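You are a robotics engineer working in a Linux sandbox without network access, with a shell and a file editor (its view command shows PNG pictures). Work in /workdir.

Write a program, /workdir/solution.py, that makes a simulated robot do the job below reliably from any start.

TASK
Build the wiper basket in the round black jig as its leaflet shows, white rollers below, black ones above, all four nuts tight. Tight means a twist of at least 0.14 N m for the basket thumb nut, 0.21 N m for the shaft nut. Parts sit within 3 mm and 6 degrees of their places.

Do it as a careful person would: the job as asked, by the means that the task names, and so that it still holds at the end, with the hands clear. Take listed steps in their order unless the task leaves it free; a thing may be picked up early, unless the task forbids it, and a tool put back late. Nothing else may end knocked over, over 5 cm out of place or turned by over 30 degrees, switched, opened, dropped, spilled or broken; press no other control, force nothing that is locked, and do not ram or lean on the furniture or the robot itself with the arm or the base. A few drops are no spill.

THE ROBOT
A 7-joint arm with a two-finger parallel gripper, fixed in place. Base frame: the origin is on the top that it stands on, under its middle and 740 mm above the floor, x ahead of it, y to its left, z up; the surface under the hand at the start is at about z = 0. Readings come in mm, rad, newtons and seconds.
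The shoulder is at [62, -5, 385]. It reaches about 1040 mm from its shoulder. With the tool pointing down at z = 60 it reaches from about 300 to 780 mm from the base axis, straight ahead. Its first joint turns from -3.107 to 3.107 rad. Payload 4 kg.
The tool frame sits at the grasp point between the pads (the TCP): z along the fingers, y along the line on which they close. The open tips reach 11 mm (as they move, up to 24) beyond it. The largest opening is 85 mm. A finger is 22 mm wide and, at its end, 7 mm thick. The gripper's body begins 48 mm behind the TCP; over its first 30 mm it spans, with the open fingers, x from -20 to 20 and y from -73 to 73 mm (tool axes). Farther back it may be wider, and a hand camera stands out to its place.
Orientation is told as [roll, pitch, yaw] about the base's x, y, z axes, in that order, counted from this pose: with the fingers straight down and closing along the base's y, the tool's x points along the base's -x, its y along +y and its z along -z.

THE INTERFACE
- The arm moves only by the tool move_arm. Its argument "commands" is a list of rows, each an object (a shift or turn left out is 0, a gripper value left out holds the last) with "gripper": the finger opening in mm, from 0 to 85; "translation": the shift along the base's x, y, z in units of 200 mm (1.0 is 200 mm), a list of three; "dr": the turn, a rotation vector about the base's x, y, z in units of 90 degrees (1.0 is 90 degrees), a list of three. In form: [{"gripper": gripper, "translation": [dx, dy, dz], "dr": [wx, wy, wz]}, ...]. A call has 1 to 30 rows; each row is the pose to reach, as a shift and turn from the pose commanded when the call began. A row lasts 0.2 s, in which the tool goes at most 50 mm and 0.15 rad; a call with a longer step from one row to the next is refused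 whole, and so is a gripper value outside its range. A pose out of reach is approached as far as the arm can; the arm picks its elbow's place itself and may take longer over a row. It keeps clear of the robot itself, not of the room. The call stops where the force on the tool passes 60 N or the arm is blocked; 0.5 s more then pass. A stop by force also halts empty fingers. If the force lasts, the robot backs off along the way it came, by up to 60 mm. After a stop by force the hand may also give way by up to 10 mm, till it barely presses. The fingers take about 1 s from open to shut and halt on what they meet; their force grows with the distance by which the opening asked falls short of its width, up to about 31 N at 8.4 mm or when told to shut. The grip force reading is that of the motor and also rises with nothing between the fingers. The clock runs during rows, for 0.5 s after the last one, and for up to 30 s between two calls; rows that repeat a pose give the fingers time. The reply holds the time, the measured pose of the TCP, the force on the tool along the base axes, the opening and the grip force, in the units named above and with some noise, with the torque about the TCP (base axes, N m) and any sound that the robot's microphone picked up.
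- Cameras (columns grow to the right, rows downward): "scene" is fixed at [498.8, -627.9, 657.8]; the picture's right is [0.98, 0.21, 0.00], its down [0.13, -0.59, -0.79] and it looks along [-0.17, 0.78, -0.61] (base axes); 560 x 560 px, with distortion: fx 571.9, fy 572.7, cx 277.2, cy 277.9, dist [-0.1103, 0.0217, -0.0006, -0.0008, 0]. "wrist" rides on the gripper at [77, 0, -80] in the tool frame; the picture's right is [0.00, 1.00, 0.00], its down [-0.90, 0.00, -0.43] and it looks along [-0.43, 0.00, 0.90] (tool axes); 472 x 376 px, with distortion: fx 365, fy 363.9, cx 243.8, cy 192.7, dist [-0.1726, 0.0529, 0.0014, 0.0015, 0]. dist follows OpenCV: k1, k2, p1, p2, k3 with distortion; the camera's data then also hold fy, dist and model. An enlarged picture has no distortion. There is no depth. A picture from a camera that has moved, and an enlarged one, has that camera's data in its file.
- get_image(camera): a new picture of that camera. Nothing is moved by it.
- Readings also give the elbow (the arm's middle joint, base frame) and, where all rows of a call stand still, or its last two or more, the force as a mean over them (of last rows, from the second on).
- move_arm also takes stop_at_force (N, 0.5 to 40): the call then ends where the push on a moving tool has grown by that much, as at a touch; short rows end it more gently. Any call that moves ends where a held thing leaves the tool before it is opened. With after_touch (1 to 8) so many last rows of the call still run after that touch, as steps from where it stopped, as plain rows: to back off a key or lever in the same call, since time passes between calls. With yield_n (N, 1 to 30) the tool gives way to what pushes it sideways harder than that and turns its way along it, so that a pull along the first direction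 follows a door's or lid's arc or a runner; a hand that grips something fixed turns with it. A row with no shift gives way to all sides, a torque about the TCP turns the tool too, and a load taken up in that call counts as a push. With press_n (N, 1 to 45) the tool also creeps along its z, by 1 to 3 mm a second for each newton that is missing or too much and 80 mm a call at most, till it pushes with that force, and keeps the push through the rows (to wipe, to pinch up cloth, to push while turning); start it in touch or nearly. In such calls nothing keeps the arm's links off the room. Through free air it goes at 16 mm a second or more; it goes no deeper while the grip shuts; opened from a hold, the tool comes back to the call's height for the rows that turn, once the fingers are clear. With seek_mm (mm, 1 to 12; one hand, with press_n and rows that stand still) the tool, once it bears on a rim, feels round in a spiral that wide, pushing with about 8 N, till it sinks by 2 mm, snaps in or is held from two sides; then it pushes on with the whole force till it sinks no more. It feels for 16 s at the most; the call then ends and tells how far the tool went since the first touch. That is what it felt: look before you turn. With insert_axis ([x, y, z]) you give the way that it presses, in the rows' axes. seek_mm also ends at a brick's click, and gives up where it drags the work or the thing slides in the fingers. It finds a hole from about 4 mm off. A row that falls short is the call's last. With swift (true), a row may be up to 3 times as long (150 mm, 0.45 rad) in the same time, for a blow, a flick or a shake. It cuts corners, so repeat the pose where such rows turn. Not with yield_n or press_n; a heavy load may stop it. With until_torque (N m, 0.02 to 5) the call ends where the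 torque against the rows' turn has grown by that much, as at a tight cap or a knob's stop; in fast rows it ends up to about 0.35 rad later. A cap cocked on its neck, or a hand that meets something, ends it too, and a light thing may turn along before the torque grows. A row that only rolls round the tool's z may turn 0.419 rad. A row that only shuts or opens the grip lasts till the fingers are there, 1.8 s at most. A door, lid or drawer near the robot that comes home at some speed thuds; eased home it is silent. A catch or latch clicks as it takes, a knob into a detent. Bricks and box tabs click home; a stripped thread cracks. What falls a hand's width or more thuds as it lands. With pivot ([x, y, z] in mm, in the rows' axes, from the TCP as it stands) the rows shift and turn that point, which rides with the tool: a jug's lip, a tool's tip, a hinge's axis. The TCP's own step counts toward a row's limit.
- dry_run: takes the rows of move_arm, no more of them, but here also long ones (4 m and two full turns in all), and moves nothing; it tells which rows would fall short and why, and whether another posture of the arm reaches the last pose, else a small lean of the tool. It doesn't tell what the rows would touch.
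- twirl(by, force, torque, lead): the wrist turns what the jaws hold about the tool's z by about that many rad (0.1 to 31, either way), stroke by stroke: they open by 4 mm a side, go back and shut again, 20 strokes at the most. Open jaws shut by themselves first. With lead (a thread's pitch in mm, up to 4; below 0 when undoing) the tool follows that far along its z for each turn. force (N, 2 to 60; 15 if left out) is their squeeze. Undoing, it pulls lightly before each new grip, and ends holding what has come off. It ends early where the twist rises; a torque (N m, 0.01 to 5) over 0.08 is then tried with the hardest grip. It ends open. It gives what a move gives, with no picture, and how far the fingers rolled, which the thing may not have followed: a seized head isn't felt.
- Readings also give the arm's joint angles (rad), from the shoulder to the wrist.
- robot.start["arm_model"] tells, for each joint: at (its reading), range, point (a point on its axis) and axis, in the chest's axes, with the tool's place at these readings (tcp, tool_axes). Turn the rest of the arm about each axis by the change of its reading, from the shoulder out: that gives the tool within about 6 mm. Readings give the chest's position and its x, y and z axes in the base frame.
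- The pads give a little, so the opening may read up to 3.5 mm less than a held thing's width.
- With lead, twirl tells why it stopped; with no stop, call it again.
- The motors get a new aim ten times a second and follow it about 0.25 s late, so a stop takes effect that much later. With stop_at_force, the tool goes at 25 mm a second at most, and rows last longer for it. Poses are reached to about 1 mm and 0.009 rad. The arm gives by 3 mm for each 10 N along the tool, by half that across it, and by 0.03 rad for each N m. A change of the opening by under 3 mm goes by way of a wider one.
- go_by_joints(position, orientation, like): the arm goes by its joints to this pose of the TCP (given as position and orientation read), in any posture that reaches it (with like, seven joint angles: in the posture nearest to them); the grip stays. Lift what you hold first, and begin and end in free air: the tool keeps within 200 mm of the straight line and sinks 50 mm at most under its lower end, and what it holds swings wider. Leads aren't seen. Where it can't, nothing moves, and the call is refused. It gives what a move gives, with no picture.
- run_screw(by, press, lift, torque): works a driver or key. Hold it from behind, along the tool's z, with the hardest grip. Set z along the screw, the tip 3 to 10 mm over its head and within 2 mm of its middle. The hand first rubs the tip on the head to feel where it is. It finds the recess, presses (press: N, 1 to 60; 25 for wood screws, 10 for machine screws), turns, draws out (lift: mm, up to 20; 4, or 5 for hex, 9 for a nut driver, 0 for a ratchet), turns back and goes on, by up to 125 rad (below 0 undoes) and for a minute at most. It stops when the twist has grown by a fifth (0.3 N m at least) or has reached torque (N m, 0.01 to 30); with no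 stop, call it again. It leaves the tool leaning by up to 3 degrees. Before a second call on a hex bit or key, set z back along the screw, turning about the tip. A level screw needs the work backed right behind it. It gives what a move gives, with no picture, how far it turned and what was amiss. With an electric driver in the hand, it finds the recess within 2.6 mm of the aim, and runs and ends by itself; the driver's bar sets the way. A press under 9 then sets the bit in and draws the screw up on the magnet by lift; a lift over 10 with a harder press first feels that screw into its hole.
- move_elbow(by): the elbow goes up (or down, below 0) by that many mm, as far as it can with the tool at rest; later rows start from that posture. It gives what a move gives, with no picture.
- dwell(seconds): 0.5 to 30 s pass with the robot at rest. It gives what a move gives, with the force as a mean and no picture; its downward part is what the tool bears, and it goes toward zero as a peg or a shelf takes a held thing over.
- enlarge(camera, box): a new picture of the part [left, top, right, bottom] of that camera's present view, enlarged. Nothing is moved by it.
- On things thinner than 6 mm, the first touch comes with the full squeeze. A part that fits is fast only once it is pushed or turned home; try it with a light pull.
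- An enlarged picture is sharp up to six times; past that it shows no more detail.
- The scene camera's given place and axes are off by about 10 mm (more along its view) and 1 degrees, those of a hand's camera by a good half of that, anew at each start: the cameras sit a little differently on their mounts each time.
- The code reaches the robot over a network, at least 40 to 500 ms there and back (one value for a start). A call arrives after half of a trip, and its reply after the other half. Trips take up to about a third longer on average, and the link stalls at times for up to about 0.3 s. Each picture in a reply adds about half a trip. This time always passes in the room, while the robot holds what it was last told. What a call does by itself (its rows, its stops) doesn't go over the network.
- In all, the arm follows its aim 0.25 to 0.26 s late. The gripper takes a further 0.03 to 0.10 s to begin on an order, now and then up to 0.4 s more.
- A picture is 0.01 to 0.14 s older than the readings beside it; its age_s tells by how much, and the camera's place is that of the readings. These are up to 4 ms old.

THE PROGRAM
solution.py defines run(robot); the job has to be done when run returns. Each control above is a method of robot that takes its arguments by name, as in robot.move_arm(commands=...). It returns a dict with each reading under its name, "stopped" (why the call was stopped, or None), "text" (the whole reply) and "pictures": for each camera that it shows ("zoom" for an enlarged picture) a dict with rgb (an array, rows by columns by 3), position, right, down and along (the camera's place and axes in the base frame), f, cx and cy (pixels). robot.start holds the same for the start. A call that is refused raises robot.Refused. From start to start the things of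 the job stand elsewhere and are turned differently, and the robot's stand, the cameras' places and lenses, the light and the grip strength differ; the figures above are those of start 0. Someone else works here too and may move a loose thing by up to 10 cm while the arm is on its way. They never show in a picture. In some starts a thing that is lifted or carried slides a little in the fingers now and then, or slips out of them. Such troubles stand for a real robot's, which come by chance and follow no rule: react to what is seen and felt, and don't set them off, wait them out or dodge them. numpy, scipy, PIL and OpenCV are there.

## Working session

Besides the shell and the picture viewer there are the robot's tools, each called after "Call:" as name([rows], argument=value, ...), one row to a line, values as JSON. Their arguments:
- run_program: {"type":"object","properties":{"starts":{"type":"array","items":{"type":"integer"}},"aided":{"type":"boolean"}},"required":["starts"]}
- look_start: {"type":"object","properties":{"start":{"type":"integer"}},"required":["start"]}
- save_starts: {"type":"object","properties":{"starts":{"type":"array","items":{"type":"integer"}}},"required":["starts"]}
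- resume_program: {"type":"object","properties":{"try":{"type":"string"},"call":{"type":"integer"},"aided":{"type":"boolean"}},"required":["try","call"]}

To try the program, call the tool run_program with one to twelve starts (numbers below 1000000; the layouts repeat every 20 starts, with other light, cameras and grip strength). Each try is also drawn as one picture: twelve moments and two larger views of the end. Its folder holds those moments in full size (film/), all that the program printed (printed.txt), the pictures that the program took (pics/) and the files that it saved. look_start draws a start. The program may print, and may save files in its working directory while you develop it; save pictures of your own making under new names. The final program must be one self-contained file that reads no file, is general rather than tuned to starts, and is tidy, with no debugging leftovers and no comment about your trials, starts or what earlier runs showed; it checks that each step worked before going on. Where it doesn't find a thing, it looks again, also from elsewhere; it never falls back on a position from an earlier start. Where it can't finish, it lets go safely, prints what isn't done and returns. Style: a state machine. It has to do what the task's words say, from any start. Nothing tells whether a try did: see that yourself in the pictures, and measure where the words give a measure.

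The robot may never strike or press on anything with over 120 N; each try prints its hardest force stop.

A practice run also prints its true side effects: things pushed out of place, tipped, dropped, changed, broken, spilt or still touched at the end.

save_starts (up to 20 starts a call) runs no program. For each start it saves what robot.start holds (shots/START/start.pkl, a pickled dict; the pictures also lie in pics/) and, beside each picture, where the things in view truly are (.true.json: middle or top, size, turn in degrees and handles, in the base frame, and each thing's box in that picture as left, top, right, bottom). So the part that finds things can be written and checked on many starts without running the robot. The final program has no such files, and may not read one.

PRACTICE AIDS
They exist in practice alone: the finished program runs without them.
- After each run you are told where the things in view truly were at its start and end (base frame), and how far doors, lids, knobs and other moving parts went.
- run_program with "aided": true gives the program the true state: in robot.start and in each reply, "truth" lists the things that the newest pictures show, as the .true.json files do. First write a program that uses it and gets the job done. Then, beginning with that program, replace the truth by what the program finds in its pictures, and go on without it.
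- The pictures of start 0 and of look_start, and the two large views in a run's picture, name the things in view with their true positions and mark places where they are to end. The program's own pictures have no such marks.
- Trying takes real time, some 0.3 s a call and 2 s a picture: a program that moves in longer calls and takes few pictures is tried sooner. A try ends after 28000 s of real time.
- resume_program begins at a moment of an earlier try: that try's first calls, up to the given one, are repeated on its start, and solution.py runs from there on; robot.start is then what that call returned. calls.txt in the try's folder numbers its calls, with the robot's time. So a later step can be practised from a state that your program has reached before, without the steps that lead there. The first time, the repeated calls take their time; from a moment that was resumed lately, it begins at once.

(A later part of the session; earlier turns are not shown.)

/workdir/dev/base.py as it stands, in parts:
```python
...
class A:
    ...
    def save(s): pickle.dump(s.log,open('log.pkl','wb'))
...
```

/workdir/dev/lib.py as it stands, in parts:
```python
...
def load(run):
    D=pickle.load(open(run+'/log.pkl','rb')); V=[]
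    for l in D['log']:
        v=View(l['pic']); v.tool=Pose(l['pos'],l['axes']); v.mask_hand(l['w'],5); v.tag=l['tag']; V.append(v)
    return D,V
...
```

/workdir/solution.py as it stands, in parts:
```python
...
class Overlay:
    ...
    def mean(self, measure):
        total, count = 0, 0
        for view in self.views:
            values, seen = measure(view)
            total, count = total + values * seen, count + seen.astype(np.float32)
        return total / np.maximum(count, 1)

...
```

Call:
run_program(starts=[9412,10232,10301,10403,10505,10607,10711,10815,10917,11019])

```text
start 9412: the program ran to its end; ended at 1760 s after 802 calls; force stops 0; side effects: none; picture: runs/040_start9412/film.png
truly, at the start (base frame, mm): rod cage middle [718.0, 364.0, 77.0], turned -105.0 degrees; steel spider middle [535.0, 326.0, 9.0], turned -134.0 degrees; steel spider middle [689.0, 156.0, 9.0], turned -121.0 degrees; white wiper roller middle [446.0, 283.0, 12.0], turned 31.0 degrees; white wiper roller middle [503.0, -84.0, 25.0], turned -124.0 degrees; white wiper roller middle [472.0, -2.0, 33.0], turned -96.0 degrees; black wiper roller middle [324.0, 78.0, 25.0], turned 121.0 degrees; black wiper roller middle [496.0, 196.0, 33.0], turned 176.0 degrees; black wiper roller middle [591.0, 120.0, 25.0], turned -111.0 degrees; spacer tube middle [367.0, -189.0, 19.0], turned -120.0 degrees; spreader dish middle [511.0, 89.0, 7.0], turned 118.0 degrees; basket thumb nut middle [617.0, 228.0, 8.0], turned -171.0 degrees; basket thumb nut middle [274.0, 158.0, 8.0], turned 60.0 degrees; basket thumb nut middle [622.0, 51.0, 8.0], turned 107.0 degrees; shaft nut middle [280.0, -13.0, 13.0], turned 61.0 degrees; lint-free wipe carton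 middle [527.0, -314.0, 40.0], turned -141.0 degrees
truly, at the end (base frame, mm): rod cage middle [517.0, 190.0, 85.0], turned -136.0 degrees; steel spider middle [517.0, 189.0, 73.0], turned -137.0 degrees; steel spider middle [517.0, 190.0, 129.0], turned -137.0 degrees; white wiper roller middle [543.0, 164.0, 38.0], turned -135.0 degrees; white wiper roller middle [462.0, 187.0, 38.0], turned -78.0 degrees; white wiper roller middle [522.0, 245.0, 38.0], turned -50.0 degrees; black wiper roller middle [463.0, 187.0, 94.0], turned 149.0 degrees; black wiper roller middle [522.0, 245.0, 94.0], turned -167.0 degrees; black wiper roller middle [543.0, 163.0, 94.0], turned -116.0 degrees; spreader dish middle [509.0, 198.0, 144.0], turned -145.0 degrees; basket thumb nut middle [542.0, 164.0, 134.0], turned 96.0 degrees; basket thumb nut middle [462.0, 187.0, 134.0], turned 37.0 degrees; basket thumb nut middle [522.0, 244.0, 134.0], turned 67.0 degrees; shaft nut middle [509.0, 198.0, 164.0], turned 58.0 degrees; roller peg stand middle [435.0, -32.0, 11.0], turned -135.0 degrees; wiper basket leaflet middle [712.0, -62.0, 133.0], turned -134.0 degrees
fitted: rod cage
fitted: white roller
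fitted: white roller
fitted: white roller
fitted: spider
fitted: spacer tube
fitted: black roller
fitted: black roller
align: the arm did not get there (stopped in row 14: the held thing left the tool; the commanded pose is now the measured one)
the black roller has fallen
fitted: black roller
fitted: spider
grasp: the fingers shut to 0 mm, not on the thumb nut
the thumb nut has stood 0.29 N m; 0.14 N m is asked
fitted: thumb nut
the thumb nut has stood 0.27 N m; 0.14 N m is asked
fitted: thumb nut
the thumb nut has stood 0.33 N m; 0.14 N m is asked
fitted: thumb nut
fitted: spreader dish
judge_grip: the shaft nut has slipped out of the fingers
the shaft nut has fallen
the shaft nut has stood 0.43 N m; 0.21 N m is asked
fitted: shaft nut
The basket is built and all four nuts are tight.

start 10232: the program ran to its end; ended at 1475 s after 613 calls; force stops 0; side effects: none; picture: runs/040_start10232/film.png
truly, at the start (base frame, mm): rod cage middle [718.0, 364.0, 77.0], turned -105.0 degrees; steel spider middle [535.0, 326.0, 9.0], turned -134.0 degrees; steel spider middle [689.0, 156.0, 9.0], turned -121.0 degrees; white wiper roller middle [446.0, 283.0, 12.0], turned 31.0 degrees; white wiper roller middle [503.0, -84.0, 25.0], turned -124.0 degrees; white wiper roller middle [472.0, -2.0, 33.0], turned -96.0 degrees; black wiper roller middle [324.0, 78.0, 25.0], turned 121.0 degrees; black wiper roller middle [496.0, 196.0, 33.0], turned 176.0 degrees; black wiper roller middle [591.0, 120.0, 25.0], turned -111.0 degrees; spacer tube middle [367.0, -189.0, 19.0], turned -120.0 degrees; spreader dish middle [511.0, 89.0, 7.0], turned 118.0 degrees; basket thumb nut middle [617.0, 228.0, 8.0], turned -171.0 degrees; basket thumb nut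 middle [274.0, 158.0, 8.0], turned 60.0 degrees; basket thumb nut middle [622.0, 51.0, 8.0], turned 107.0 degrees; shaft nut middle [280.0, -13.0, 13.0], turned 61.0 degrees; wiper basket leaflet middle [712.0, -62.0, 133.0], turned -134.0 degrees
truly, at the end (base frame, mm): rod cage middle [517.0, 190.0, 85.0], turned -136.0 degrees; steel spider middle [516.0, 190.0, 73.0], turned -135.0 degrees; steel spider middle [516.0, 190.0, 129.0], turned -136.0 degrees; white wiper roller middle [543.0, 164.0, 38.0], turned -113.0 degrees; white wiper roller middle [462.0, 187.0, 38.0], turned -171.0 degrees; white wiper roller middle [521.0, 245.0, 38.0], turned -67.0 degrees; black wiper roller middle [462.0, 187.0, 94.0], turned 135.0 degrees; black wiper roller middle [521.0, 245.0, 94.0], turned -173.0 degrees; black wiper roller middle [542.0, 165.0, 94.0], turned -116.0 degrees; spacer tube middle [508.0, 199.0, 101.0], turned -74.0 degrees; spreader dish middle [508.0, 199.0, 144.0], turned -143.0 degrees; basket thumb nut middle [542.0, 164.0, 134.0], turned 109.0 degrees; basket thumb nut middle [462.0, 186.0, 134.0], turned 36.0 degrees; basket thumb nut middle [521.0, 245.0, 134.0], turned 67.0 degrees; shaft nut middle [508.0, 198.0, 164.0], turned 31.0 degrees; roller peg stand middle [435.0, -32.0, 11.0], turned -135.0 degrees
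fitted: rod cage
fitted: white roller
fitted: white roller
fitted: white roller
fitted: spider
fitted: spacer tube
fitted: black roller
fitted: black roller
fitted: black roller
fitted: spider
the thumb nut has stood 0.26 N m; 0.14 N m is asked
fitted: thumb nut
the thumb nut has stood 0.26 N m; 0.14 N m is asked
fitted: thumb nut
the thumb nut has stood 0.28 N m; 0.14 N m is asked
fitted: thumb nut
fitted: spreader dish
the shaft nut has stood 0.41 N m; 0.21 N m is asked
fitted: shaft nut
The basket is built and all four nuts are tight.

start 10301: the program ran to its end; ended at 1560 s after 629 calls; force stops 0; side effects: none; picture: runs/040_start10301/film.png
truly, at the start (base frame, mm): rod cage middle [794.0, 239.0, 77.0], turned -157.0 degrees; steel spider middle [675.0, 352.0, 9.0], turned 12.0 degrees; steel spider middle [719.0, 121.0, 9.0], turned -141.0 degrees; white wiper roller middle [328.0, -110.0, 25.0], turned -51.0 degrees; white wiper roller middle [576.0, 171.0, 33.0], turned -61.0 degrees; white wiper roller middle [263.0, 183.0, 25.0], turned -52.0 degrees; black wiper roller middle [497.0, 130.0, 33.0], turned -162.0 degrees; black wiper roller middle [625.0, 116.0, 12.0], turned -119.0 degrees; black wiper roller middle [430.0, 1.0, 25.0], turned 82.0 degrees; spacer tube middle [387.0, 176.0, 19.0], turned -90.0 degrees; spreader dish middle [646.0, 38.0, 7.0], turned -117.0 degrees; basket thumb nut middle [352.0, 220.0, 8.0], turned -110.0 degrees; basket thumb nut middle [422.0, 211.0, 8.0], turned -166.0 degrees; basket thumb nut middle [510.0, 71.0, 8.0], turned -50.0 degrees; shaft nut middle [353.0, -42.0, 13.0], turned 143.0 degrees
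truly, at the end (base frame, mm): rod cage middle [553.0, 154.0, 85.0], turned -136.0 degrees; steel spider middle [548.0, 174.0, 129.0], turned -17.0 degrees; steel spider middle [553.0, 154.0, 73.0], turned -136.0 degrees; white wiper roller middle [498.0, 151.0, 38.0], turned -9.0 degrees; white wiper roller middle [578.0, 129.0, 38.0], turned -95.0 degrees; white wiper roller middle [558.0, 209.0, 38.0], turned -68.0 degrees; black wiper roller middle [558.0, 209.0, 94.0], turned -123.0 degrees; black wiper roller middle [578.0, 128.0, 94.0], turned -126.0 degrees; black wiper roller middle [498.0, 151.0, 94.0], turned 119.0 degrees; spacer tube middle [545.0, 163.0, 101.0], turned -117.0 degrees; spreader dish middle [545.0, 163.0, 144.0], turned 158.0 degrees; basket thumb nut middle [498.0, 151.0, 134.0], turned -132.0 degrees; basket thumb nut middle [558.0, 209.0, 134.0], turned -93.0 degrees; basket thumb nut middle [578.0, 128.0, 134.0], turned 15.0 degrees; shaft nut middle [544.0, 163.0, 164.0], turned 115.0 degrees; roller peg stand middle [470.0, -67.0, 11.0], turned -135.0 degrees
fitted: rod cage
fitted: white roller
fitted: white roller
fitted: white roller
fitted: spider
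fitted: spacer tube
fitted: black roller
fitted: black roller
fitted: black roller
fitted: spider
the thumb nut has stood 0.27 N m; 0.14 N m is asked
fitted: thumb nut
the thumb nut has stood 0.27 N m; 0.14 N m is asked
fitted: thumb nut
the thumb nut has stood 0.27 N m; 0.14 N m is asked
fitted: thumb nut
fitted: spreader dish
the shaft nut has stood 0.37 N m; 0.21 N m is asked
fitted: shaft nut
The basket is built and all four nuts are tight.

start 10403: the program ran to its end; ended at 1527 s after 654 calls; force stops 0; side effects: none; picture: runs/040_start10403/film.png
truly, at the start (base frame, mm): rod cage middle [702.0, 237.0, 77.0], turned -59.0 degrees; steel spider middle [527.0, 361.0, 9.0], turned -141.0 degrees; steel spider middle [617.0, 108.0, 9.0], turned 101.0 degrees; white wiper roller middle [269.0, -173.0, 25.0], turned -70.0 degrees; white wiper roller middle [198.0, -3.0, 25.0], turned 163.0 degrees; white wiper roller middle [423.0, 123.0, 33.0], turned -102.0 degrees; black wiper roller middle [474.0, 148.0, 33.0], turned -152.0 degrees; black wiper roller middle [221.0, 222.0, 25.0], turned -131.0 degrees; black wiper roller middle [317.0, 28.0, 25.0], turned -139.0 degrees; spacer tube middle [455.0, -8.0, 19.0], turned 75.0 degrees; spreader dish middle [533.0, 7.0, 7.0], turned -48.0 degrees; basket thumb nut middle [344.0, 267.0, 8.0], turned -12.0 degrees; basket thumb nut middle [337.0, -22.0, 8.0], turned -47.0 degrees; basket thumb nut middle [539.0, 246.0, 8.0], turned 112.0 degrees; shaft nut middle [334.0, 81.0, 13.0], turned 43.0 degrees; wiper basket leaflet middle [674.0, -114.0, 133.0], turned -134.0 degrees
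truly, at the end (base frame, mm): rod cage middle [442.0, 139.0, 85.0], turned -16.0 degrees; steel spider middle [447.0, 119.0, 129.0], turned -137.0 degrees; steel spider middle [427.0, 124.0, 73.0], turned 104.0 degrees; white wiper roller middle [392.0, 115.0, 38.0], turned -7.0 degrees; white wiper roller middle [452.0, 174.0, 38.0], turned -163.0 degrees; white wiper roller middle [472.0, 93.0, 38.0], turned -113.0 degrees; black wiper roller middle [472.0, 93.0, 94.0], turned 171.0 degrees; black wiper roller middle [392.0, 116.0, 94.0], turned -171.0 degrees; black wiper roller middle [452.0, 174.0, 94.0], turned -174.0 degrees; spacer tube middle [439.0, 127.0, 101.0], turned 76.0 degrees; spreader dish middle [438.0, 128.0, 144.0], turned -58.0 degrees; basket thumb nut middle [452.0, 173.0, 134.0], turned 21.0 degrees; basket thumb nut middle [392.0, 116.0, 134.0], turned -29.0 degrees; basket thumb nut middle [472.0, 93.0, 134.0], turned 31.0 degrees; shaft nut middle [438.0, 127.0, 164.0], turned -109.0 degrees; roller peg stand middle [364.0, -102.0, 11.0], turned -135.0 degrees
fitted: rod cage
fitted: white roller
fitted: white roller
fitted: white roller
fitted: spider
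fitted: spacer tube
fitted: black roller
fitted: black roller
fitted: black roller
fitted: spider
the thumb nut has stood 0.30 N m; 0.14 N m is asked
fitted: thumb nut
the thumb nut has stood 0.28 N m; 0.14 N m is asked
fitted: thumb nut
the thumb nut has stood 0.26 N m; 0.14 N m is asked
fitted: thumb nut
fitted: spreader dish
the shaft nut has stood 0.40 N m; 0.21 N m is asked
fitted: shaft nut
The basket is built and all four nuts are tight.

start 10505: the program ran to its end; ended at 1685 s after 670 calls; force stops 0; side effects: none; picture: runs/040_start10505/film.png
truly, at the start (base frame, mm): rod cage middle [850.0, 253.0, 77.0], turned 76.0 degrees; steel spider middle [540.0, 422.0, 9.0], turned -18.0 degrees; steel spider middle [660.0, 251.0, 9.0], turned -136.0 degrees; white wiper roller middle [327.0, -115.0, 25.0], turned 43.0 degrees; white wiper roller middle [518.0, 74.0, 25.0], turned -45.0 degrees; white wiper roller middle [579.0, -86.0, 25.0], turned 56.0 degrees; black wiper roller middle [448.0, 38.0, 25.0], turned -72.0 degrees; black wiper roller middle [547.0, -3.0, 25.0], turned 155.0 degrees; black wiper roller middle [394.0, 244.0, 25.0], turned 144.0 degrees; spacer tube middle [453.0, 274.0, 19.0], turned -150.0 degrees; spreader dish middle [613.0, 22.0, 7.0], turned -139.0 degrees; basket thumb nut middle [430.0, 207.0, 8.0], turned -174.0 degrees; basket thumb nut middle [679.0, 74.0, 8.0], turned 119.0 degrees; basket thumb nut middle [468.0, 132.0, 8.0], turned -129.0 degrees; shaft nut middle [318.0, -5.0, 13.0], turned -64.0 degrees
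truly, at the end (base frame, mm): rod cage middle [533.0, 160.0, 85.0], turned 104.0 degrees; steel spider middle [548.0, 174.0, 129.0], turned -17.0 degrees; steel spider middle [552.0, 155.0, 73.0], turned -136.0 degrees; white wiper roller middle [499.0, 152.0, 38.0], turned 70.0 degrees; white wiper roller middle [578.0, 128.0, 38.0], turned 67.0 degrees; white wiper roller middle [558.0, 209.0, 38.0], turned 60.0 degrees; black wiper roller middle [577.0, 128.0, 94.0], turned -69.0 degrees; black wiper roller middle [558.0, 209.0, 94.0], turned -172.0 degrees; black wiper roller middle [498.0, 152.0, 94.0], turned 121.0 degrees; spreader dish middle [545.0, 163.0, 144.0], turned -123.0 degrees; basket thumb nut middle [578.0, 128.0, 134.0], turned 171.0 degrees; basket thumb nut middle [498.0, 151.0, 134.0], turned 30.0 degrees; basket thumb nut middle [558.0, 209.0, 134.0], turned -29.0 degrees; shaft nut middle [544.0, 163.0, 164.0], turned -72.0 degrees; wiper basket leaflet middle [777.0, -69.0, 133.0], turned -135.0 degrees; roller peg stand middle [470.0, -67.0, 11.0], turned -135.0 degrees
fitted: rod cage
fitted: white roller
fitted: white roller
fitted: white roller
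fitted: spider
fitted: spacer tube
fitted: black roller
fitted: black roller
fitted: black roller
fitted: spider
grasp: the fingers shut to 0 mm, not on the thumb nut
the thumb nut has stood 0.25 N m; 0.14 N m is asked
fitted: thumb nut
the thumb nut has stood 0.28 N m; 0.14 N m is asked
fitted: thumb nut
the thumb nut has stood 0.27 N m; 0.14 N m is asked
fitted: thumb nut
fitted: spreader dish
the shaft nut has stood 0.39 N m; 0.21 N m is asked
fitted: shaft nut
The basket is built and all four nuts are tight.

start 10607: the program ran to its end; ended at 1529 s after 617 calls; force stops 0; side effects: none; picture: runs/040_start10607/film.png
truly, at the start (base frame, mm): rod cage middle [415.0, 763.0, 77.0], turned -153.0 degrees; steel spider middle [236.0, 623.0, 9.0], turned -12.0 degrees; steel spider middle [403.0, 596.0, 9.0], turned 96.0 degrees; white wiper roller middle [186.0, 257.0, 25.0], turned 103.0 degrees; white wiper roller middle [315.0, 142.0, 25.0], turned 179.0 degrees; white wiper roller middle [176.0, 460.0, 12.0], turned -65.0 degrees; black wiper roller middle [260.0, 493.0, 33.0], turned -142.0 degrees; black wiper roller middle [454.0, 448.0, 25.0], turned -132.0 degrees; black wiper roller middle [379.0, 432.0, 25.0], turned 43.0 degrees; spacer tube middle [310.0, 395.0, 19.0], turned -27.0 degrees; spreader dish middle [229.0, 363.0, 7.0], turned -162.0 degrees; basket thumb nut middle [121.0, 354.0, 8.0], turned -17.0 degrees; basket thumb nut middle [400.0, 161.0, 8.0], turned 173.0 degrees; basket thumb nut middle [475.0, 256.0, 8.0], turned 134.0 degrees; shaft nut middle [279.0, 259.0, 13.0], turned -8.0 degrees; spare seal tin middle [520.0, 170.0, 11.0], turned -76.0 degrees
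truly, at the end (base frame, mm): rod cage middle [264.0, 490.0, 85.0], turned 149.0 degrees; steel spider middle [265.0, 511.0, 73.0], turned 28.0 degrees; steel spider middle [264.0, 490.0, 129.0], turned 148.0 degrees; white wiper roller middle [247.0, 542.0, 38.0], turned 122.0 degrees; white wiper roller middle [245.0, 459.0, 38.0], turned -166.0 degrees; white wiper roller middle [318.0, 498.0, 38.0], turned 37.0 degrees; black wiper roller middle [247.0, 543.0, 94.0], turned -129.0 degrees; black wiper roller middle [245.0, 460.0, 94.0], turned 133.0 degrees; black wiper roller middle [318.0, 499.0, 94.0], turned -17.0 degrees; spacer tube middle [270.0, 500.0, 101.0], turned 34.0 degrees; spreader dish middle [270.0, 500.0, 144.0], turned -145.0 degrees; basket thumb nut middle [318.0, 499.0, 134.0], turned -98.0 degrees; basket thumb nut middle [245.0, 459.0, 134.0], turned 170.0 degrees; basket thumb nut middle [247.0, 542.0, 134.0], turned -121.0 degrees; shaft nut middle [270.0, 500.0, 164.0], turned -11.0 degrees; roller peg stand middle [380.0, 285.0, 11.0], turned -90.0 degrees
fitted: rod cage
fitted: white roller
fitted: white roller
fitted: white roller
fitted: spider
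fitted: spacer tube
fitted: black roller
fitted: black roller
fitted: black roller
fitted: spider
the thumb nut has stood 0.26 N m; 0.14 N m is asked
fitted: thumb nut
the thumb nut has stood 0.30 N m; 0.14 N m is asked
fitted: thumb nut
the thumb nut has stood 0.27 N m; 0.14 N m is asked
fitted: thumb nut
fitted: spreader dish
the shaft nut has stood 0.39 N m; 0.21 N m is asked
fitted: shaft nut
The basket is built and all four nuts are tight.

start 10711: the program ran to its end; ended at 1641 s after 638 calls; force stops 0; side effects: none; picture: runs/040_start10711/film.png
truly, at the start (base frame, mm): rod cage middle [816.0, 287.0, 77.0], turned 58.0 degrees; steel spider middle [571.0, 274.0, 9.0], turned -15.0 degrees; steel spider middle [722.0, 142.0, 9.0], turned -135.0 degrees; white wiper roller middle [268.0, 189.0, 25.0], turned 92.0 degrees; white wiper roller middle [484.0, 160.0, 33.0], turned 67.0 degrees; white wiper roller middle [371.0, 162.0, 25.0], turned 100.0 degrees; black wiper roller middle [305.0, -26.0, 25.0], turned 140.0 degrees; black wiper roller middle [439.0, -187.0, 25.0], turned 176.0 degrees; black wiper roller middle [585.0, -42.0, 25.0], turned -128.0 degrees; spacer tube middle [283.0, 111.0, 19.0], turned -53.0 degrees; spreader dish middle [571.0, 51.0, 7.0], turned 46.0 degrees; basket thumb nut middle [382.0, 70.0, 8.0], turned -29.0 degrees; basket thumb nut middle [628.0, 96.0, 8.0], turned 88.0 degrees; basket thumb nut middle [416.0, 129.0, 8.0], turned -175.0 degrees; shaft nut middle [425.0, 242.0, 13.0], turned 112.0 degrees
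truly, at the end (base frame, mm): rod cage middle [533.0, 160.0, 85.0], turned 104.0 degrees; steel spider middle [548.0, 174.0, 73.0], turned -16.0 degrees; steel spider middle [553.0, 154.0, 129.0], turned -137.0 degrees; white wiper roller middle [498.0, 151.0, 38.0], turned 105.0 degrees; white wiper roller middle [577.0, 128.0, 38.0], turned 45.0 degrees; white wiper roller middle [558.0, 209.0, 38.0], turned 108.0 degrees; black wiper roller middle [558.0, 209.0, 94.0], turned -170.0 degrees; black wiper roller middle [498.0, 151.0, 94.0], turned -154.0 degrees; black wiper roller middle [578.0, 128.0, 94.0], turned 102.0 degrees; spacer tube middle [545.0, 163.0, 101.0], turned -50.0 degrees; spreader dish middle [544.0, 163.0, 144.0], turned 19.0 degrees; basket thumb nut middle [498.0, 151.0, 134.0], turned -27.0 degrees; basket thumb nut middle [558.0, 209.0, 134.0], turned 175.0 degrees; basket thumb nut middle [578.0, 128.0, 134.0], turned 155.0 degrees; shaft nut middle [544.0, 163.0, 164.0], turned 70.0 degrees; roller peg stand middle [470.0, -67.0, 11.0], turned -135.0 degrees
fitted: rod cage
fitted: white roller
fitted: white roller
fitted: white roller
fitted: spider
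fitted: spacer tube
fitted: black roller
fitted: black roller
fitted: black roller
fitted: spider
the thumb nut has stood 0.24 N m; 0.14 N m is asked
fitted: thumb nut
the thumb nut has stood 0.26 N m; 0.14 N m is asked
fitted: thumb nut
the thumb nut has stood 0.28 N m; 0.14 N m is asked
fitted: thumb nut
fitted: spreader dish
the shaft nut has stood 0.38 N m; 0.21 N m is asked
fitted: shaft nut
The basket is built and all four nuts are tight.

start 10815: the program ran to its end; ended at 1659 s after 596 calls; force stops 0; side effects: none; picture: runs/040_start10815/film.png
truly, at the start (base frame, mm): rod cage middle [406.0, 747.0, 77.0], turned 52.0 degrees; steel spider middle [152.0, 596.0, 9.0], turned 63.0 degrees; steel spider middle [316.0, 544.0, 9.0], turned 68.0 degrees; white wiper roller middle [391.0, 325.0, 25.0], turned -79.0 degrees; white wiper roller middle [197.0, 482.0, 25.0], turned 26.0 degrees; white wiper roller middle [295.0, 134.0, 25.0], turned -62.0 degrees; black wiper roller middle [441.0, 40.0, 25.0], turned 123.0 degrees; black wiper roller middle [303.0, 36.0, 25.0], turned 47.0 degrees; black wiper roller middle [443.0, 136.0, 25.0], turned 40.0 degrees; spacer tube middle [350.0, 83.0, 19.0], turned -153.0 degrees; spreader dish middle [411.0, 405.0, 7.0], turned -15.0 degrees; basket thumb nut middle [170.0, 352.0, 8.0], turned -117.0 degrees; basket thumb nut middle [289.0, 316.0, 8.0], turned 44.0 degrees; basket thumb nut middle [270.0, 215.0, 8.0], turned 176.0 degrees; shaft nut middle [205.0, 298.0, 13.0], turned 34.0 degrees; spare seal tin middle [520.0, 70.0, 11.0], turned -76.0 degrees
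truly, at the end (base frame, mm): rod cage middle [264.0, 410.0, 85.0], turned 29.0 degrees; steel spider middle [264.0, 410.0, 129.0], turned 28.0 degrees; steel spider middle [264.0, 410.0, 73.0], turned 29.0 degrees; white wiper roller middle [246.0, 442.0, 38.0], turned -53.0 degrees; white wiper roller middle [318.0, 399.0, 38.0], turned -34.0 degrees; white wiper roller middle [245.0, 358.0, 38.0], turned 57.0 degrees; black wiper roller middle [245.0, 359.0, 94.0], turned 128.0 degrees; black wiper roller middle [247.0, 442.0, 94.0], turned 55.0 degrees; black wiper roller middle [318.0, 399.0, 94.0], turned 73.0 degrees; spreader dish middle [270.0, 400.0, 144.0], turned 24.0 degrees; basket thumb nut middle [318.0, 399.0, 134.0], turned 85.0 degrees; basket thumb nut middle [247.0, 442.0, 134.0], turned 80.0 degrees; basket thumb nut middle [245.0, 359.0, 134.0], turned -170.0 degrees; shaft nut middle [270.0, 400.0, 164.0], turned 40.0 degrees; wiper basket leaflet middle [598.0, 396.0, 133.0], turned -90.0 degrees; roller peg stand middle [380.0, 185.0, 11.0], turned -90.0 degrees
fitted: rod cage
fitted: white roller
fitted: white roller
fitted: white roller
fitted: spider
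fitted: spacer tube
fitted: black roller
fitted: black roller
fitted: black roller
fitted: spider
the thumb nut has stood 0.21 N m; 0.14 N m is asked
fitted: thumb nut
the thumb nut has stood 0.23 N m; 0.14 N m is asked
fitted: thumb nut
the thumb nut has stood 0.26 N m; 0.14 N m is asked
fitted: thumb nut
fitted: spreader dish
the shaft nut has stood 0.38 N m; 0.21 N m is asked
fitted: shaft nut
The basket is built and all four nuts are tight.

start 10917: the program ran to its end; ended at 1713 s after 707 calls; force stops 0; side effects: none; picture: runs/040_start10917/film.png
truly, at the start (base frame, mm): rod cage middle [890.0, 310.0, 77.0], turned -63.0 degrees; steel spider middle [762.0, 386.0, 9.0], turned -157.0 degrees; steel spider middle [766.0, 202.0, 9.0], turned -143.0 degrees; white wiper roller middle [328.0, 132.0, 25.0], turned 35.0 degrees; white wiper roller middle [680.0, 300.0, 25.0], turned 22.0 degrees; white wiper roller middle [609.0, 205.0, 33.0], turned 33.0 degrees; black wiper roller middle [615.0, 353.0, 25.0], turned -92.0 degrees; black wiper roller middle [413.0, 167.0, 25.0], turned -145.0 degrees; black wiper roller middle [482.0, 228.0, 25.0], turned -81.0 degrees; spacer tube middle [500.0, 166.0, 19.0], turned 140.0 degrees; spreader dish middle [653.0, 73.0, 7.0], turned -132.0 degrees; basket thumb nut middle [621.0, 134.0, 8.0], turned -147.0 degrees; basket thumb nut middle [464.0, 93.0, 8.0], turned 157.0 degrees; basket thumb nut middle [441.0, -108.0, 8.0], turned 146.0 degrees; shaft nut middle [439.0, -33.0, 13.0], turned 51.0 degrees; roller peg stand middle [541.0, 4.0, 11.0], turned -135.0 degrees
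truly, at the end (base frame, mm): rod cage middle [618.0, 245.0, 85.0], turned -16.0 degrees; steel spider middle [623.0, 225.0, 129.0], turned -137.0 degrees; steel spider middle [623.0, 226.0, 73.0], turned -136.0 degrees; white wiper roller middle [569.0, 222.0, 38.0], turned 73.0 degrees; white wiper roller middle [649.0, 199.0, 38.0], turned -6.0 degrees; white wiper roller middle [629.0, 280.0, 38.0], turned 40.0 degrees; black wiper roller middle [649.0, 199.0, 94.0], turned 180.0 degrees; black wiper roller middle [569.0, 222.0, 94.0], turned -142.0 degrees; black wiper roller middle [628.0, 280.0, 94.0], turned -65.0 degrees; spreader dish middle [615.0, 234.0, 144.0], turned -125.0 degrees; basket thumb nut middle [648.0, 199.0, 134.0], turned 129.0 degrees; basket thumb nut middle [628.0, 280.0, 134.0], turned -143.0 degrees; basket thumb nut middle [568.0, 222.0, 134.0], turned 146.0 degrees; shaft nut middle [615.0, 234.0, 164.0], turned -1.0 degrees; roller peg stand middle [541.0, 4.0, 11.0], turned -135.0 degrees; wiper basket leaflet middle [828.0, -26.0, 133.0], turned -132.0 degrees
fitted: rod cage
fitted: white roller
fitted: white roller
fitted: white roller
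judge_grip: the spider has slipped out of the fingers
the spider has fallen
fitted: spider
fitted: spacer tube
fitted: black roller
fitted: black roller
fitted: black roller
fitted: spider
the thumb nut has stood 0.36 N m; 0.14 N m is asked
fitted: thumb nut
the thumb nut has stood 0.36 N m; 0.14 N m is asked
fitted: thumb nut
the thumb nut has stood 0.35 N m; 0.14 N m is asked
fitted: thumb nut
fitted: spreader dish
the shaft nut has stood 0.45 N m; 0.21 N m is asked
fitted: shaft nut
The basket is built and all four nuts are tight.

start 11019: the program ran to its end; ended at 1577 s after 615 calls; force stops 0; side effects: none; picture: runs/040_start11019/film.png
truly, at the start (base frame, mm): rod cage middle [774.0, 254.0, 77.0], turned -128.0 degrees; steel spider middle [520.0, 356.0, 9.0], turned -146.0 degrees; steel spider middle [685.0, 150.0, 9.0], turned -126.0 degrees; white wiper roller middle [346.0, 16.0, 25.0], turned -90.0 degrees; white wiper roller middle [380.0, 51.0, 25.0], turned 138.0 degrees; white wiper roller middle [463.0, -60.0, 33.0], turned 27.0 degrees; black wiper roller middle [258.0, -128.0, 25.0], turned 75.0 degrees; black wiper roller middle [559.0, 244.0, 25.0], turned -52.0 degrees; black wiper roller middle [333.0, -148.0, 25.0], turned 148.0 degrees; spacer tube middle [437.0, -137.0, 19.0], turned 40.0 degrees; spreader dish middle [550.0, 45.0, 7.0], turned -65.0 degrees; basket thumb nut middle [589.0, 299.0, 8.0], turned -46.0 degrees; basket thumb nut middle [440.0, 275.0, 8.0], turned 123.0 degrees; basket thumb nut middle [219.0, 109.0, 8.0], turned -139.0 degrees; shaft nut middle [395.0, 216.0, 13.0], turned -130.0 degrees; lint-free wipe carton middle [492.0, -350.0, 40.0], turned -141.0 degrees
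truly, at the end (base frame, mm): rod cage middle [482.0, 154.0, 85.0], turned -136.0 degrees; steel spider middle [482.0, 154.0, 129.0], turned -137.0 degrees; steel spider middle [482.0, 154.0, 73.0], turned -137.0 degrees; white wiper roller middle [487.0, 209.0, 38.0], turned -164.0 degrees; white wiper roller middle [507.0, 129.0, 38.0], turned -104.0 degrees; white wiper roller middle [428.0, 151.0, 38.0], turned 100.0 degrees; black wiper roller middle [428.0, 152.0, 94.0], turned 51.0 degrees; black wiper roller middle [507.0, 128.0, 94.0], turned -127.0 degrees; black wiper roller middle [487.0, 209.0, 94.0], turned -55.0 degrees; spreader dish middle [473.0, 163.0, 144.0], turned -18.0 degrees; basket thumb nut middle [487.0, 209.0, 134.0], turned -1.0 degrees; basket thumb nut middle [507.0, 128.0, 134.0], turned 101.0 degrees; basket thumb nut middle [427.0, 151.0, 134.0], turned -153.0 degrees; shaft nut middle [474.0, 163.0, 164.0], turned 69.0 degrees; roller peg stand middle [400.0, -67.0, 11.0], turned -135.0 degrees; wiper basket leaflet middle [698.0, -95.0, 133.0], turned -136.0 degrees
fitted: rod cage
fitted: white roller
fitted: white roller
fitted: white roller
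fitted: spider
fitted: spacer tube
fitted: black roller
fitted: black roller
fitted: black roller
fitted: spider
the thumb nut has stood 0.29 N m; 0.14 N m is asked
fitted: thumb nut
the thumb nut has stood 0.34 N m; 0.14 N m is asked
fitted: thumb nut
the thumb nut has stood 0.39 N m; 0.14 N m is asked
fitted: thumb nut
fitted: spreader dish
the shaft nut has stood 0.52 N m; 0.21 N m is asked
fitted: shaft nut
The basket is built and all four nuts are tight.
```

```bash
cd /workdir && ls dev | head -80; for s in 9412 10505 10815 10917 11019; do ls runs/040_start$s; ls runs/040_start$s/pics | wc -l; ls runs/040_start$s/film; done; ls runs/040_start9412/pics | tail -12; cat mont.py
```

```text
audit.py
base.py
brief.sh
cal1.py
cam.py
diag.py
ed.py
exp1.py
exp2.py
exp3.py
exp4.py
exp5.py
lib.py
meas.py
meas2.py
mock.py
modes.py
probe_tq.py
probe_tq2.py
show.py
solution_029.py
solution_038.py
starts.py
t1.py
t10.py
t11.py
t12.py
t13.py
t14.py
t15.py
t2.py
t20.py
t21.py
t22.py
t23.py
t3.py
t4.py
t5.py
t6.py
t7.py
t8.py
t9.py
calls.txt
film
film.png
pics
printed.txt
solution.py
278
00_0s.png
01_60s.png
02_111s.png
03_155s.png
04_244s.png
05_390s.png
06_610s.png
07_800s.png
08_1000s.png
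09_1176s.png
10_1452s.png
11_1760s.png
calls.txt
film
film.png
pics
printed.txt
solution.py
212
00_0s.png
01_61s.png
02_96s.png
03_165s.png
04_267s.png
05_368s.png
06_575s.png
07_765s.png
08_947s.png
09_1183s.png
10_1390s.png
11_1685s.png
calls.txt
film
film.png
pics
printed.txt
solution.py
180
00_0s.png
01_61s.png
02_108s.png
03_153s.png
04_243s.png
05_374s.png
06_586s.png
07_781s.png
08_970s.png
09_1143s.png
10_1417s.png
11_1659s.png
calls.txt
film
film.png
pics
printed.txt
solution.py
242
00_0s.png
01_57s.png
02_95s.png
03_170s.png
04_270s.png
05_424s.png
06_581s.png
07_810s.png
08_1000s.png
09_1237s.png
10_1448s.png
11_1713s.png
calls.txt
film
film.png
pics
printed.txt
solution.py
186
00_0s.png
01_60s.png
02_96s.png
03_159s.png
04_256s.png
05_353s.png
06_545s.png
07_717s.png
08_895s.png
09_1118s.png
10_1316s.png
11_1577s.png
781_wrist.json
781_wrist.png
783_wrist.json
783_wrist.png
786_wrist.json
786_wrist.png
792_wrist.json
792_wrist.png
796_wrist.json
796_wrist.png
803_wrist.json
803_wrist.png
import sys
from PIL import Image
def mont(files,out,cols=2,size=None):
    ims=[Image.open(f).convert('RGB') for f in files]
    if size: ims=[i.resize((size,int(i.height*size/i.width)),Image.LANCZOS) for i in ims]
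    w=max(i.width for i in ims);h=max(i.height for i in ims)
    rows=(len(ims)+cols-1)//cols
    im=Image.new('RGB',(w*cols,h*rows))
    for k,i in enumerate(ims): im.paste(i,((k%cols)*w,(k//cols)*h))
    im.save(out)
if __name__=='__main__':
    mont(sys.argv[4:],sys.argv[1],int(sys.argv[2]),int(sys.argv[3]))
```

```bash
cd /workdir && cat runs/040_start9412/pics/803_wrist.json | head -50; grep -n -i "spacer" solution.py | head -30
cat > dev/spacer_check.py <<'E'
import json,glob,numpy as np,cv2
from PIL import Image,ImageDraw
C={9412:(508.5,198.5),10505:(545,163),10815:(270,400),10917:(615,234),11019:(474,163)}
rows=[]
for s,c in C.items():
    P=np.array([*c,101.])
    out=[]
    for j in sorted(glob.glob(f'runs/040_start{s}/pics/*_wrist.json')):
        d=json.load(open(j))
        v=P-np.array(d['position']); z=v@np.array(d['along'])
        if z<30: continue
        x=v@np.array(d['right'])/z; y=v@np.array(d['down'])/z
        k=d.get('dist',[0]*5); r=x*x+y*y; g=1+k[0]*r+k[1]*r*r
        f=d.get('f',d.get('fx')); u=d['cx']+f*x*g; w=d['cy']+f*y*g
        if not(60<u<412 and 60<w<316): continue
        im=Image.open(j[:-5]+'.png').convert('RGB'); a=np.asarray(im).astype(float)
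        h=int(22*f/z); q=a[max(0,int(w)-h):int(w)+h,max(0,int(u)-h):int(u)+h]
        red=((q[...,0]>1.8*q[...,1])&(q[...,0]>1.6*q[...,2])&(q[...,0]>45)).mean()
        out.append((j,u,w,z,f,red))
    good=[o for o in out if o[5]>0.02]
    pick=[good[int(t*(len(good)-1))] for t in (0.25,0.5,0.75,1.0)]+[out[-1]]
    row=[]
    for j,u,w,z,f,red in pick:
        h=int(85*f/z); t=Image.open(j[:-5]+'.png').convert('RGB').crop((int(u)-h,int(w)-h,int(u)+h,int(w)+h)).resize((260,260),Image.LANCZOS)
        dr=ImageDraw.Draw(t); dr.text((3,3),f'{s} '+j.split('/')[-1][:3],fill=(255,255,0)); dr.ellipse((128,128,132,132),outline=(0,255,0))
        row.append(np.asarray(t))
    rows.append(np.hstack(row))
Image.fromarray(np.vstack(rows)).save('dev/spacer040.png')
E
python3 dev/spacer_check.py
```

```text
{"position": [575.8, 235.8, 276.9], "right": [0.4887, -0.8724, 0.0019], "down": [-0.7852, -0.4389, 0.4367], "along": [-0.3802, -0.2149, -0.8995], "f": 365.0, "cx": 243.8, "cy": 192.7, "fy": 363.9, "dist": [-0.1726, 0.0529, 0.0014, 0.0015, 0], "model": "radial", "age_s": 0.031}140:SPACER = tube("spacer tube", "red", 39, 11, 7.0)
141:TUBES = (WHITE_ROLLER, BLACK_ROLLER, SPACER)
289:           + [Step(SPIDER, MIDDLE, 56.5, (SHAFT_TOP, ROD_TOP)), Step(SPACER, MIDDLE, 73.5, (SHAFT_TOP,))]
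```

View /workdir/dev/spacer040.png

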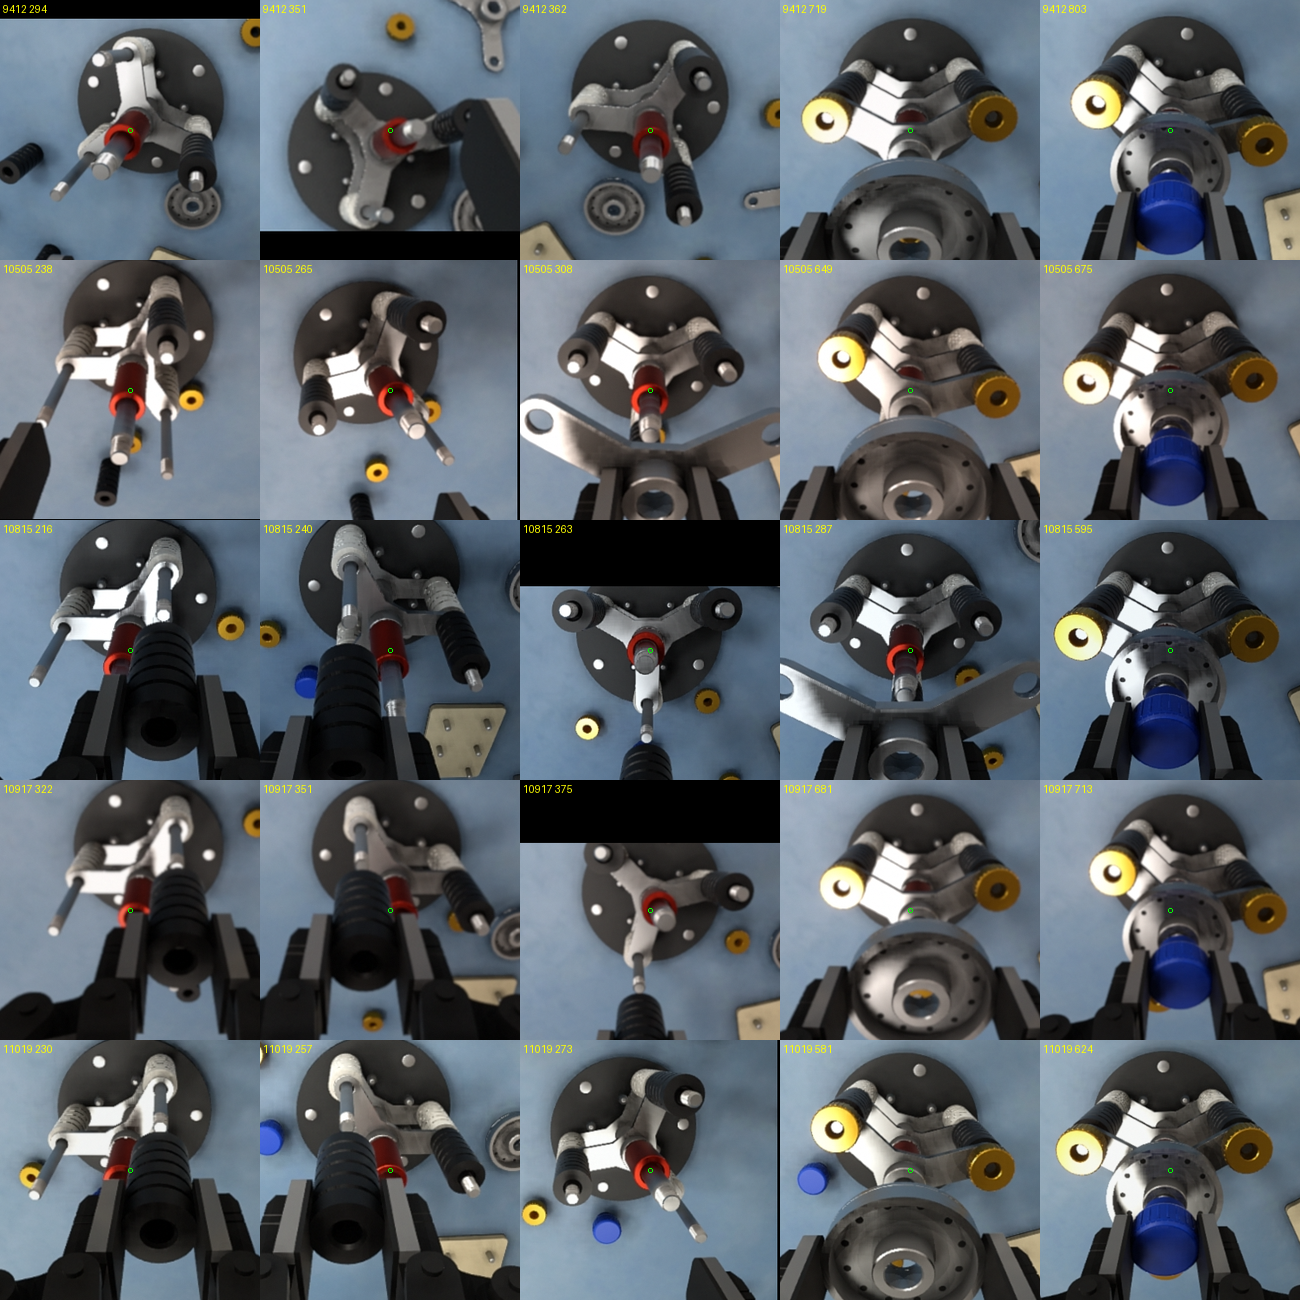

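```bash
cd /workdir && cmp solution.py runs/040_start11019/solution.py && echo identical; grep -nE "open\(|imread|imwrite|pickle|np\.load|truth" solution.py; grep -nE "^(import|from) " solution.py; grep -c "has fallen" runs/039_*/printed.txt runs/040_*/printed.txt | grep -v ":0"; grep -hv -E "^fitted|has stood|is built" runs/039_*/printed.txt runs/040_*/printed.txt; grep -h "has stood" runs/039_*/printed.txt runs/040_*/printed.txt | awk '{print $2,$6}' | sort | awk '{if(!($1 in a))a[$1]=$2; b[$1]=$2; n[$1]++} END{for(k in a)print k,a[k],b[k],n[k]}'
```

```text
identical
5:import heapq
6:from collections import Counter
7:from dataclasses import dataclass, field
8:from enum import Enum, auto
9:from functools import cache
10:from itertools import product
12:import cv2
13:import numpy as np
14:from scipy import ndimage
15:from scipy.optimize import least_squares
16:from scipy.spatial.transform import Rotation
runs/039_start9004/printed.txt:2
runs/039_start9106/printed.txt:1
runs/039_start9514/printed.txt:1
runs/040_start10917/printed.txt:1
runs/040_start9412/printed.txt:2
judge_grip: the white roller has slipped out of the fingers
the white roller has fallen
grasp: the fingers shut to 0 mm, not on the thumb nut
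grasp: the arm did not get there (stopped in row 5: the held thing left the tool; the commanded pose is now the measured one)
the spreader dish has fallen
align: the arm did not get there (stopped in row 7: the held thing left the tool; the commanded pose is now the measured one)
the black roller has fallen
judge_grip: the black roller has slipped out of the fingers
the black roller has fallen
grasp: the fingers shut to 0 mm, not on the spider
approach: the black roller cannot be gripped where it is
grasp: the fingers shut to 0 mm, not on the thumb nut
judge_grip: the spider has slipped out of the fingers
the spider has fallen
align: the arm did not get there (stopped in row 14: the held thing left the tool; the commanded pose is now the measured one)
the black roller has fallen
grasp: the fingers shut to 0 mm, not on the thumb nut
judge_grip: the shaft nut has slipped out of the fingers
the shaft nut has fallen
shaft 0.34 0.52 21
thumb 0.21 0.44 63
```

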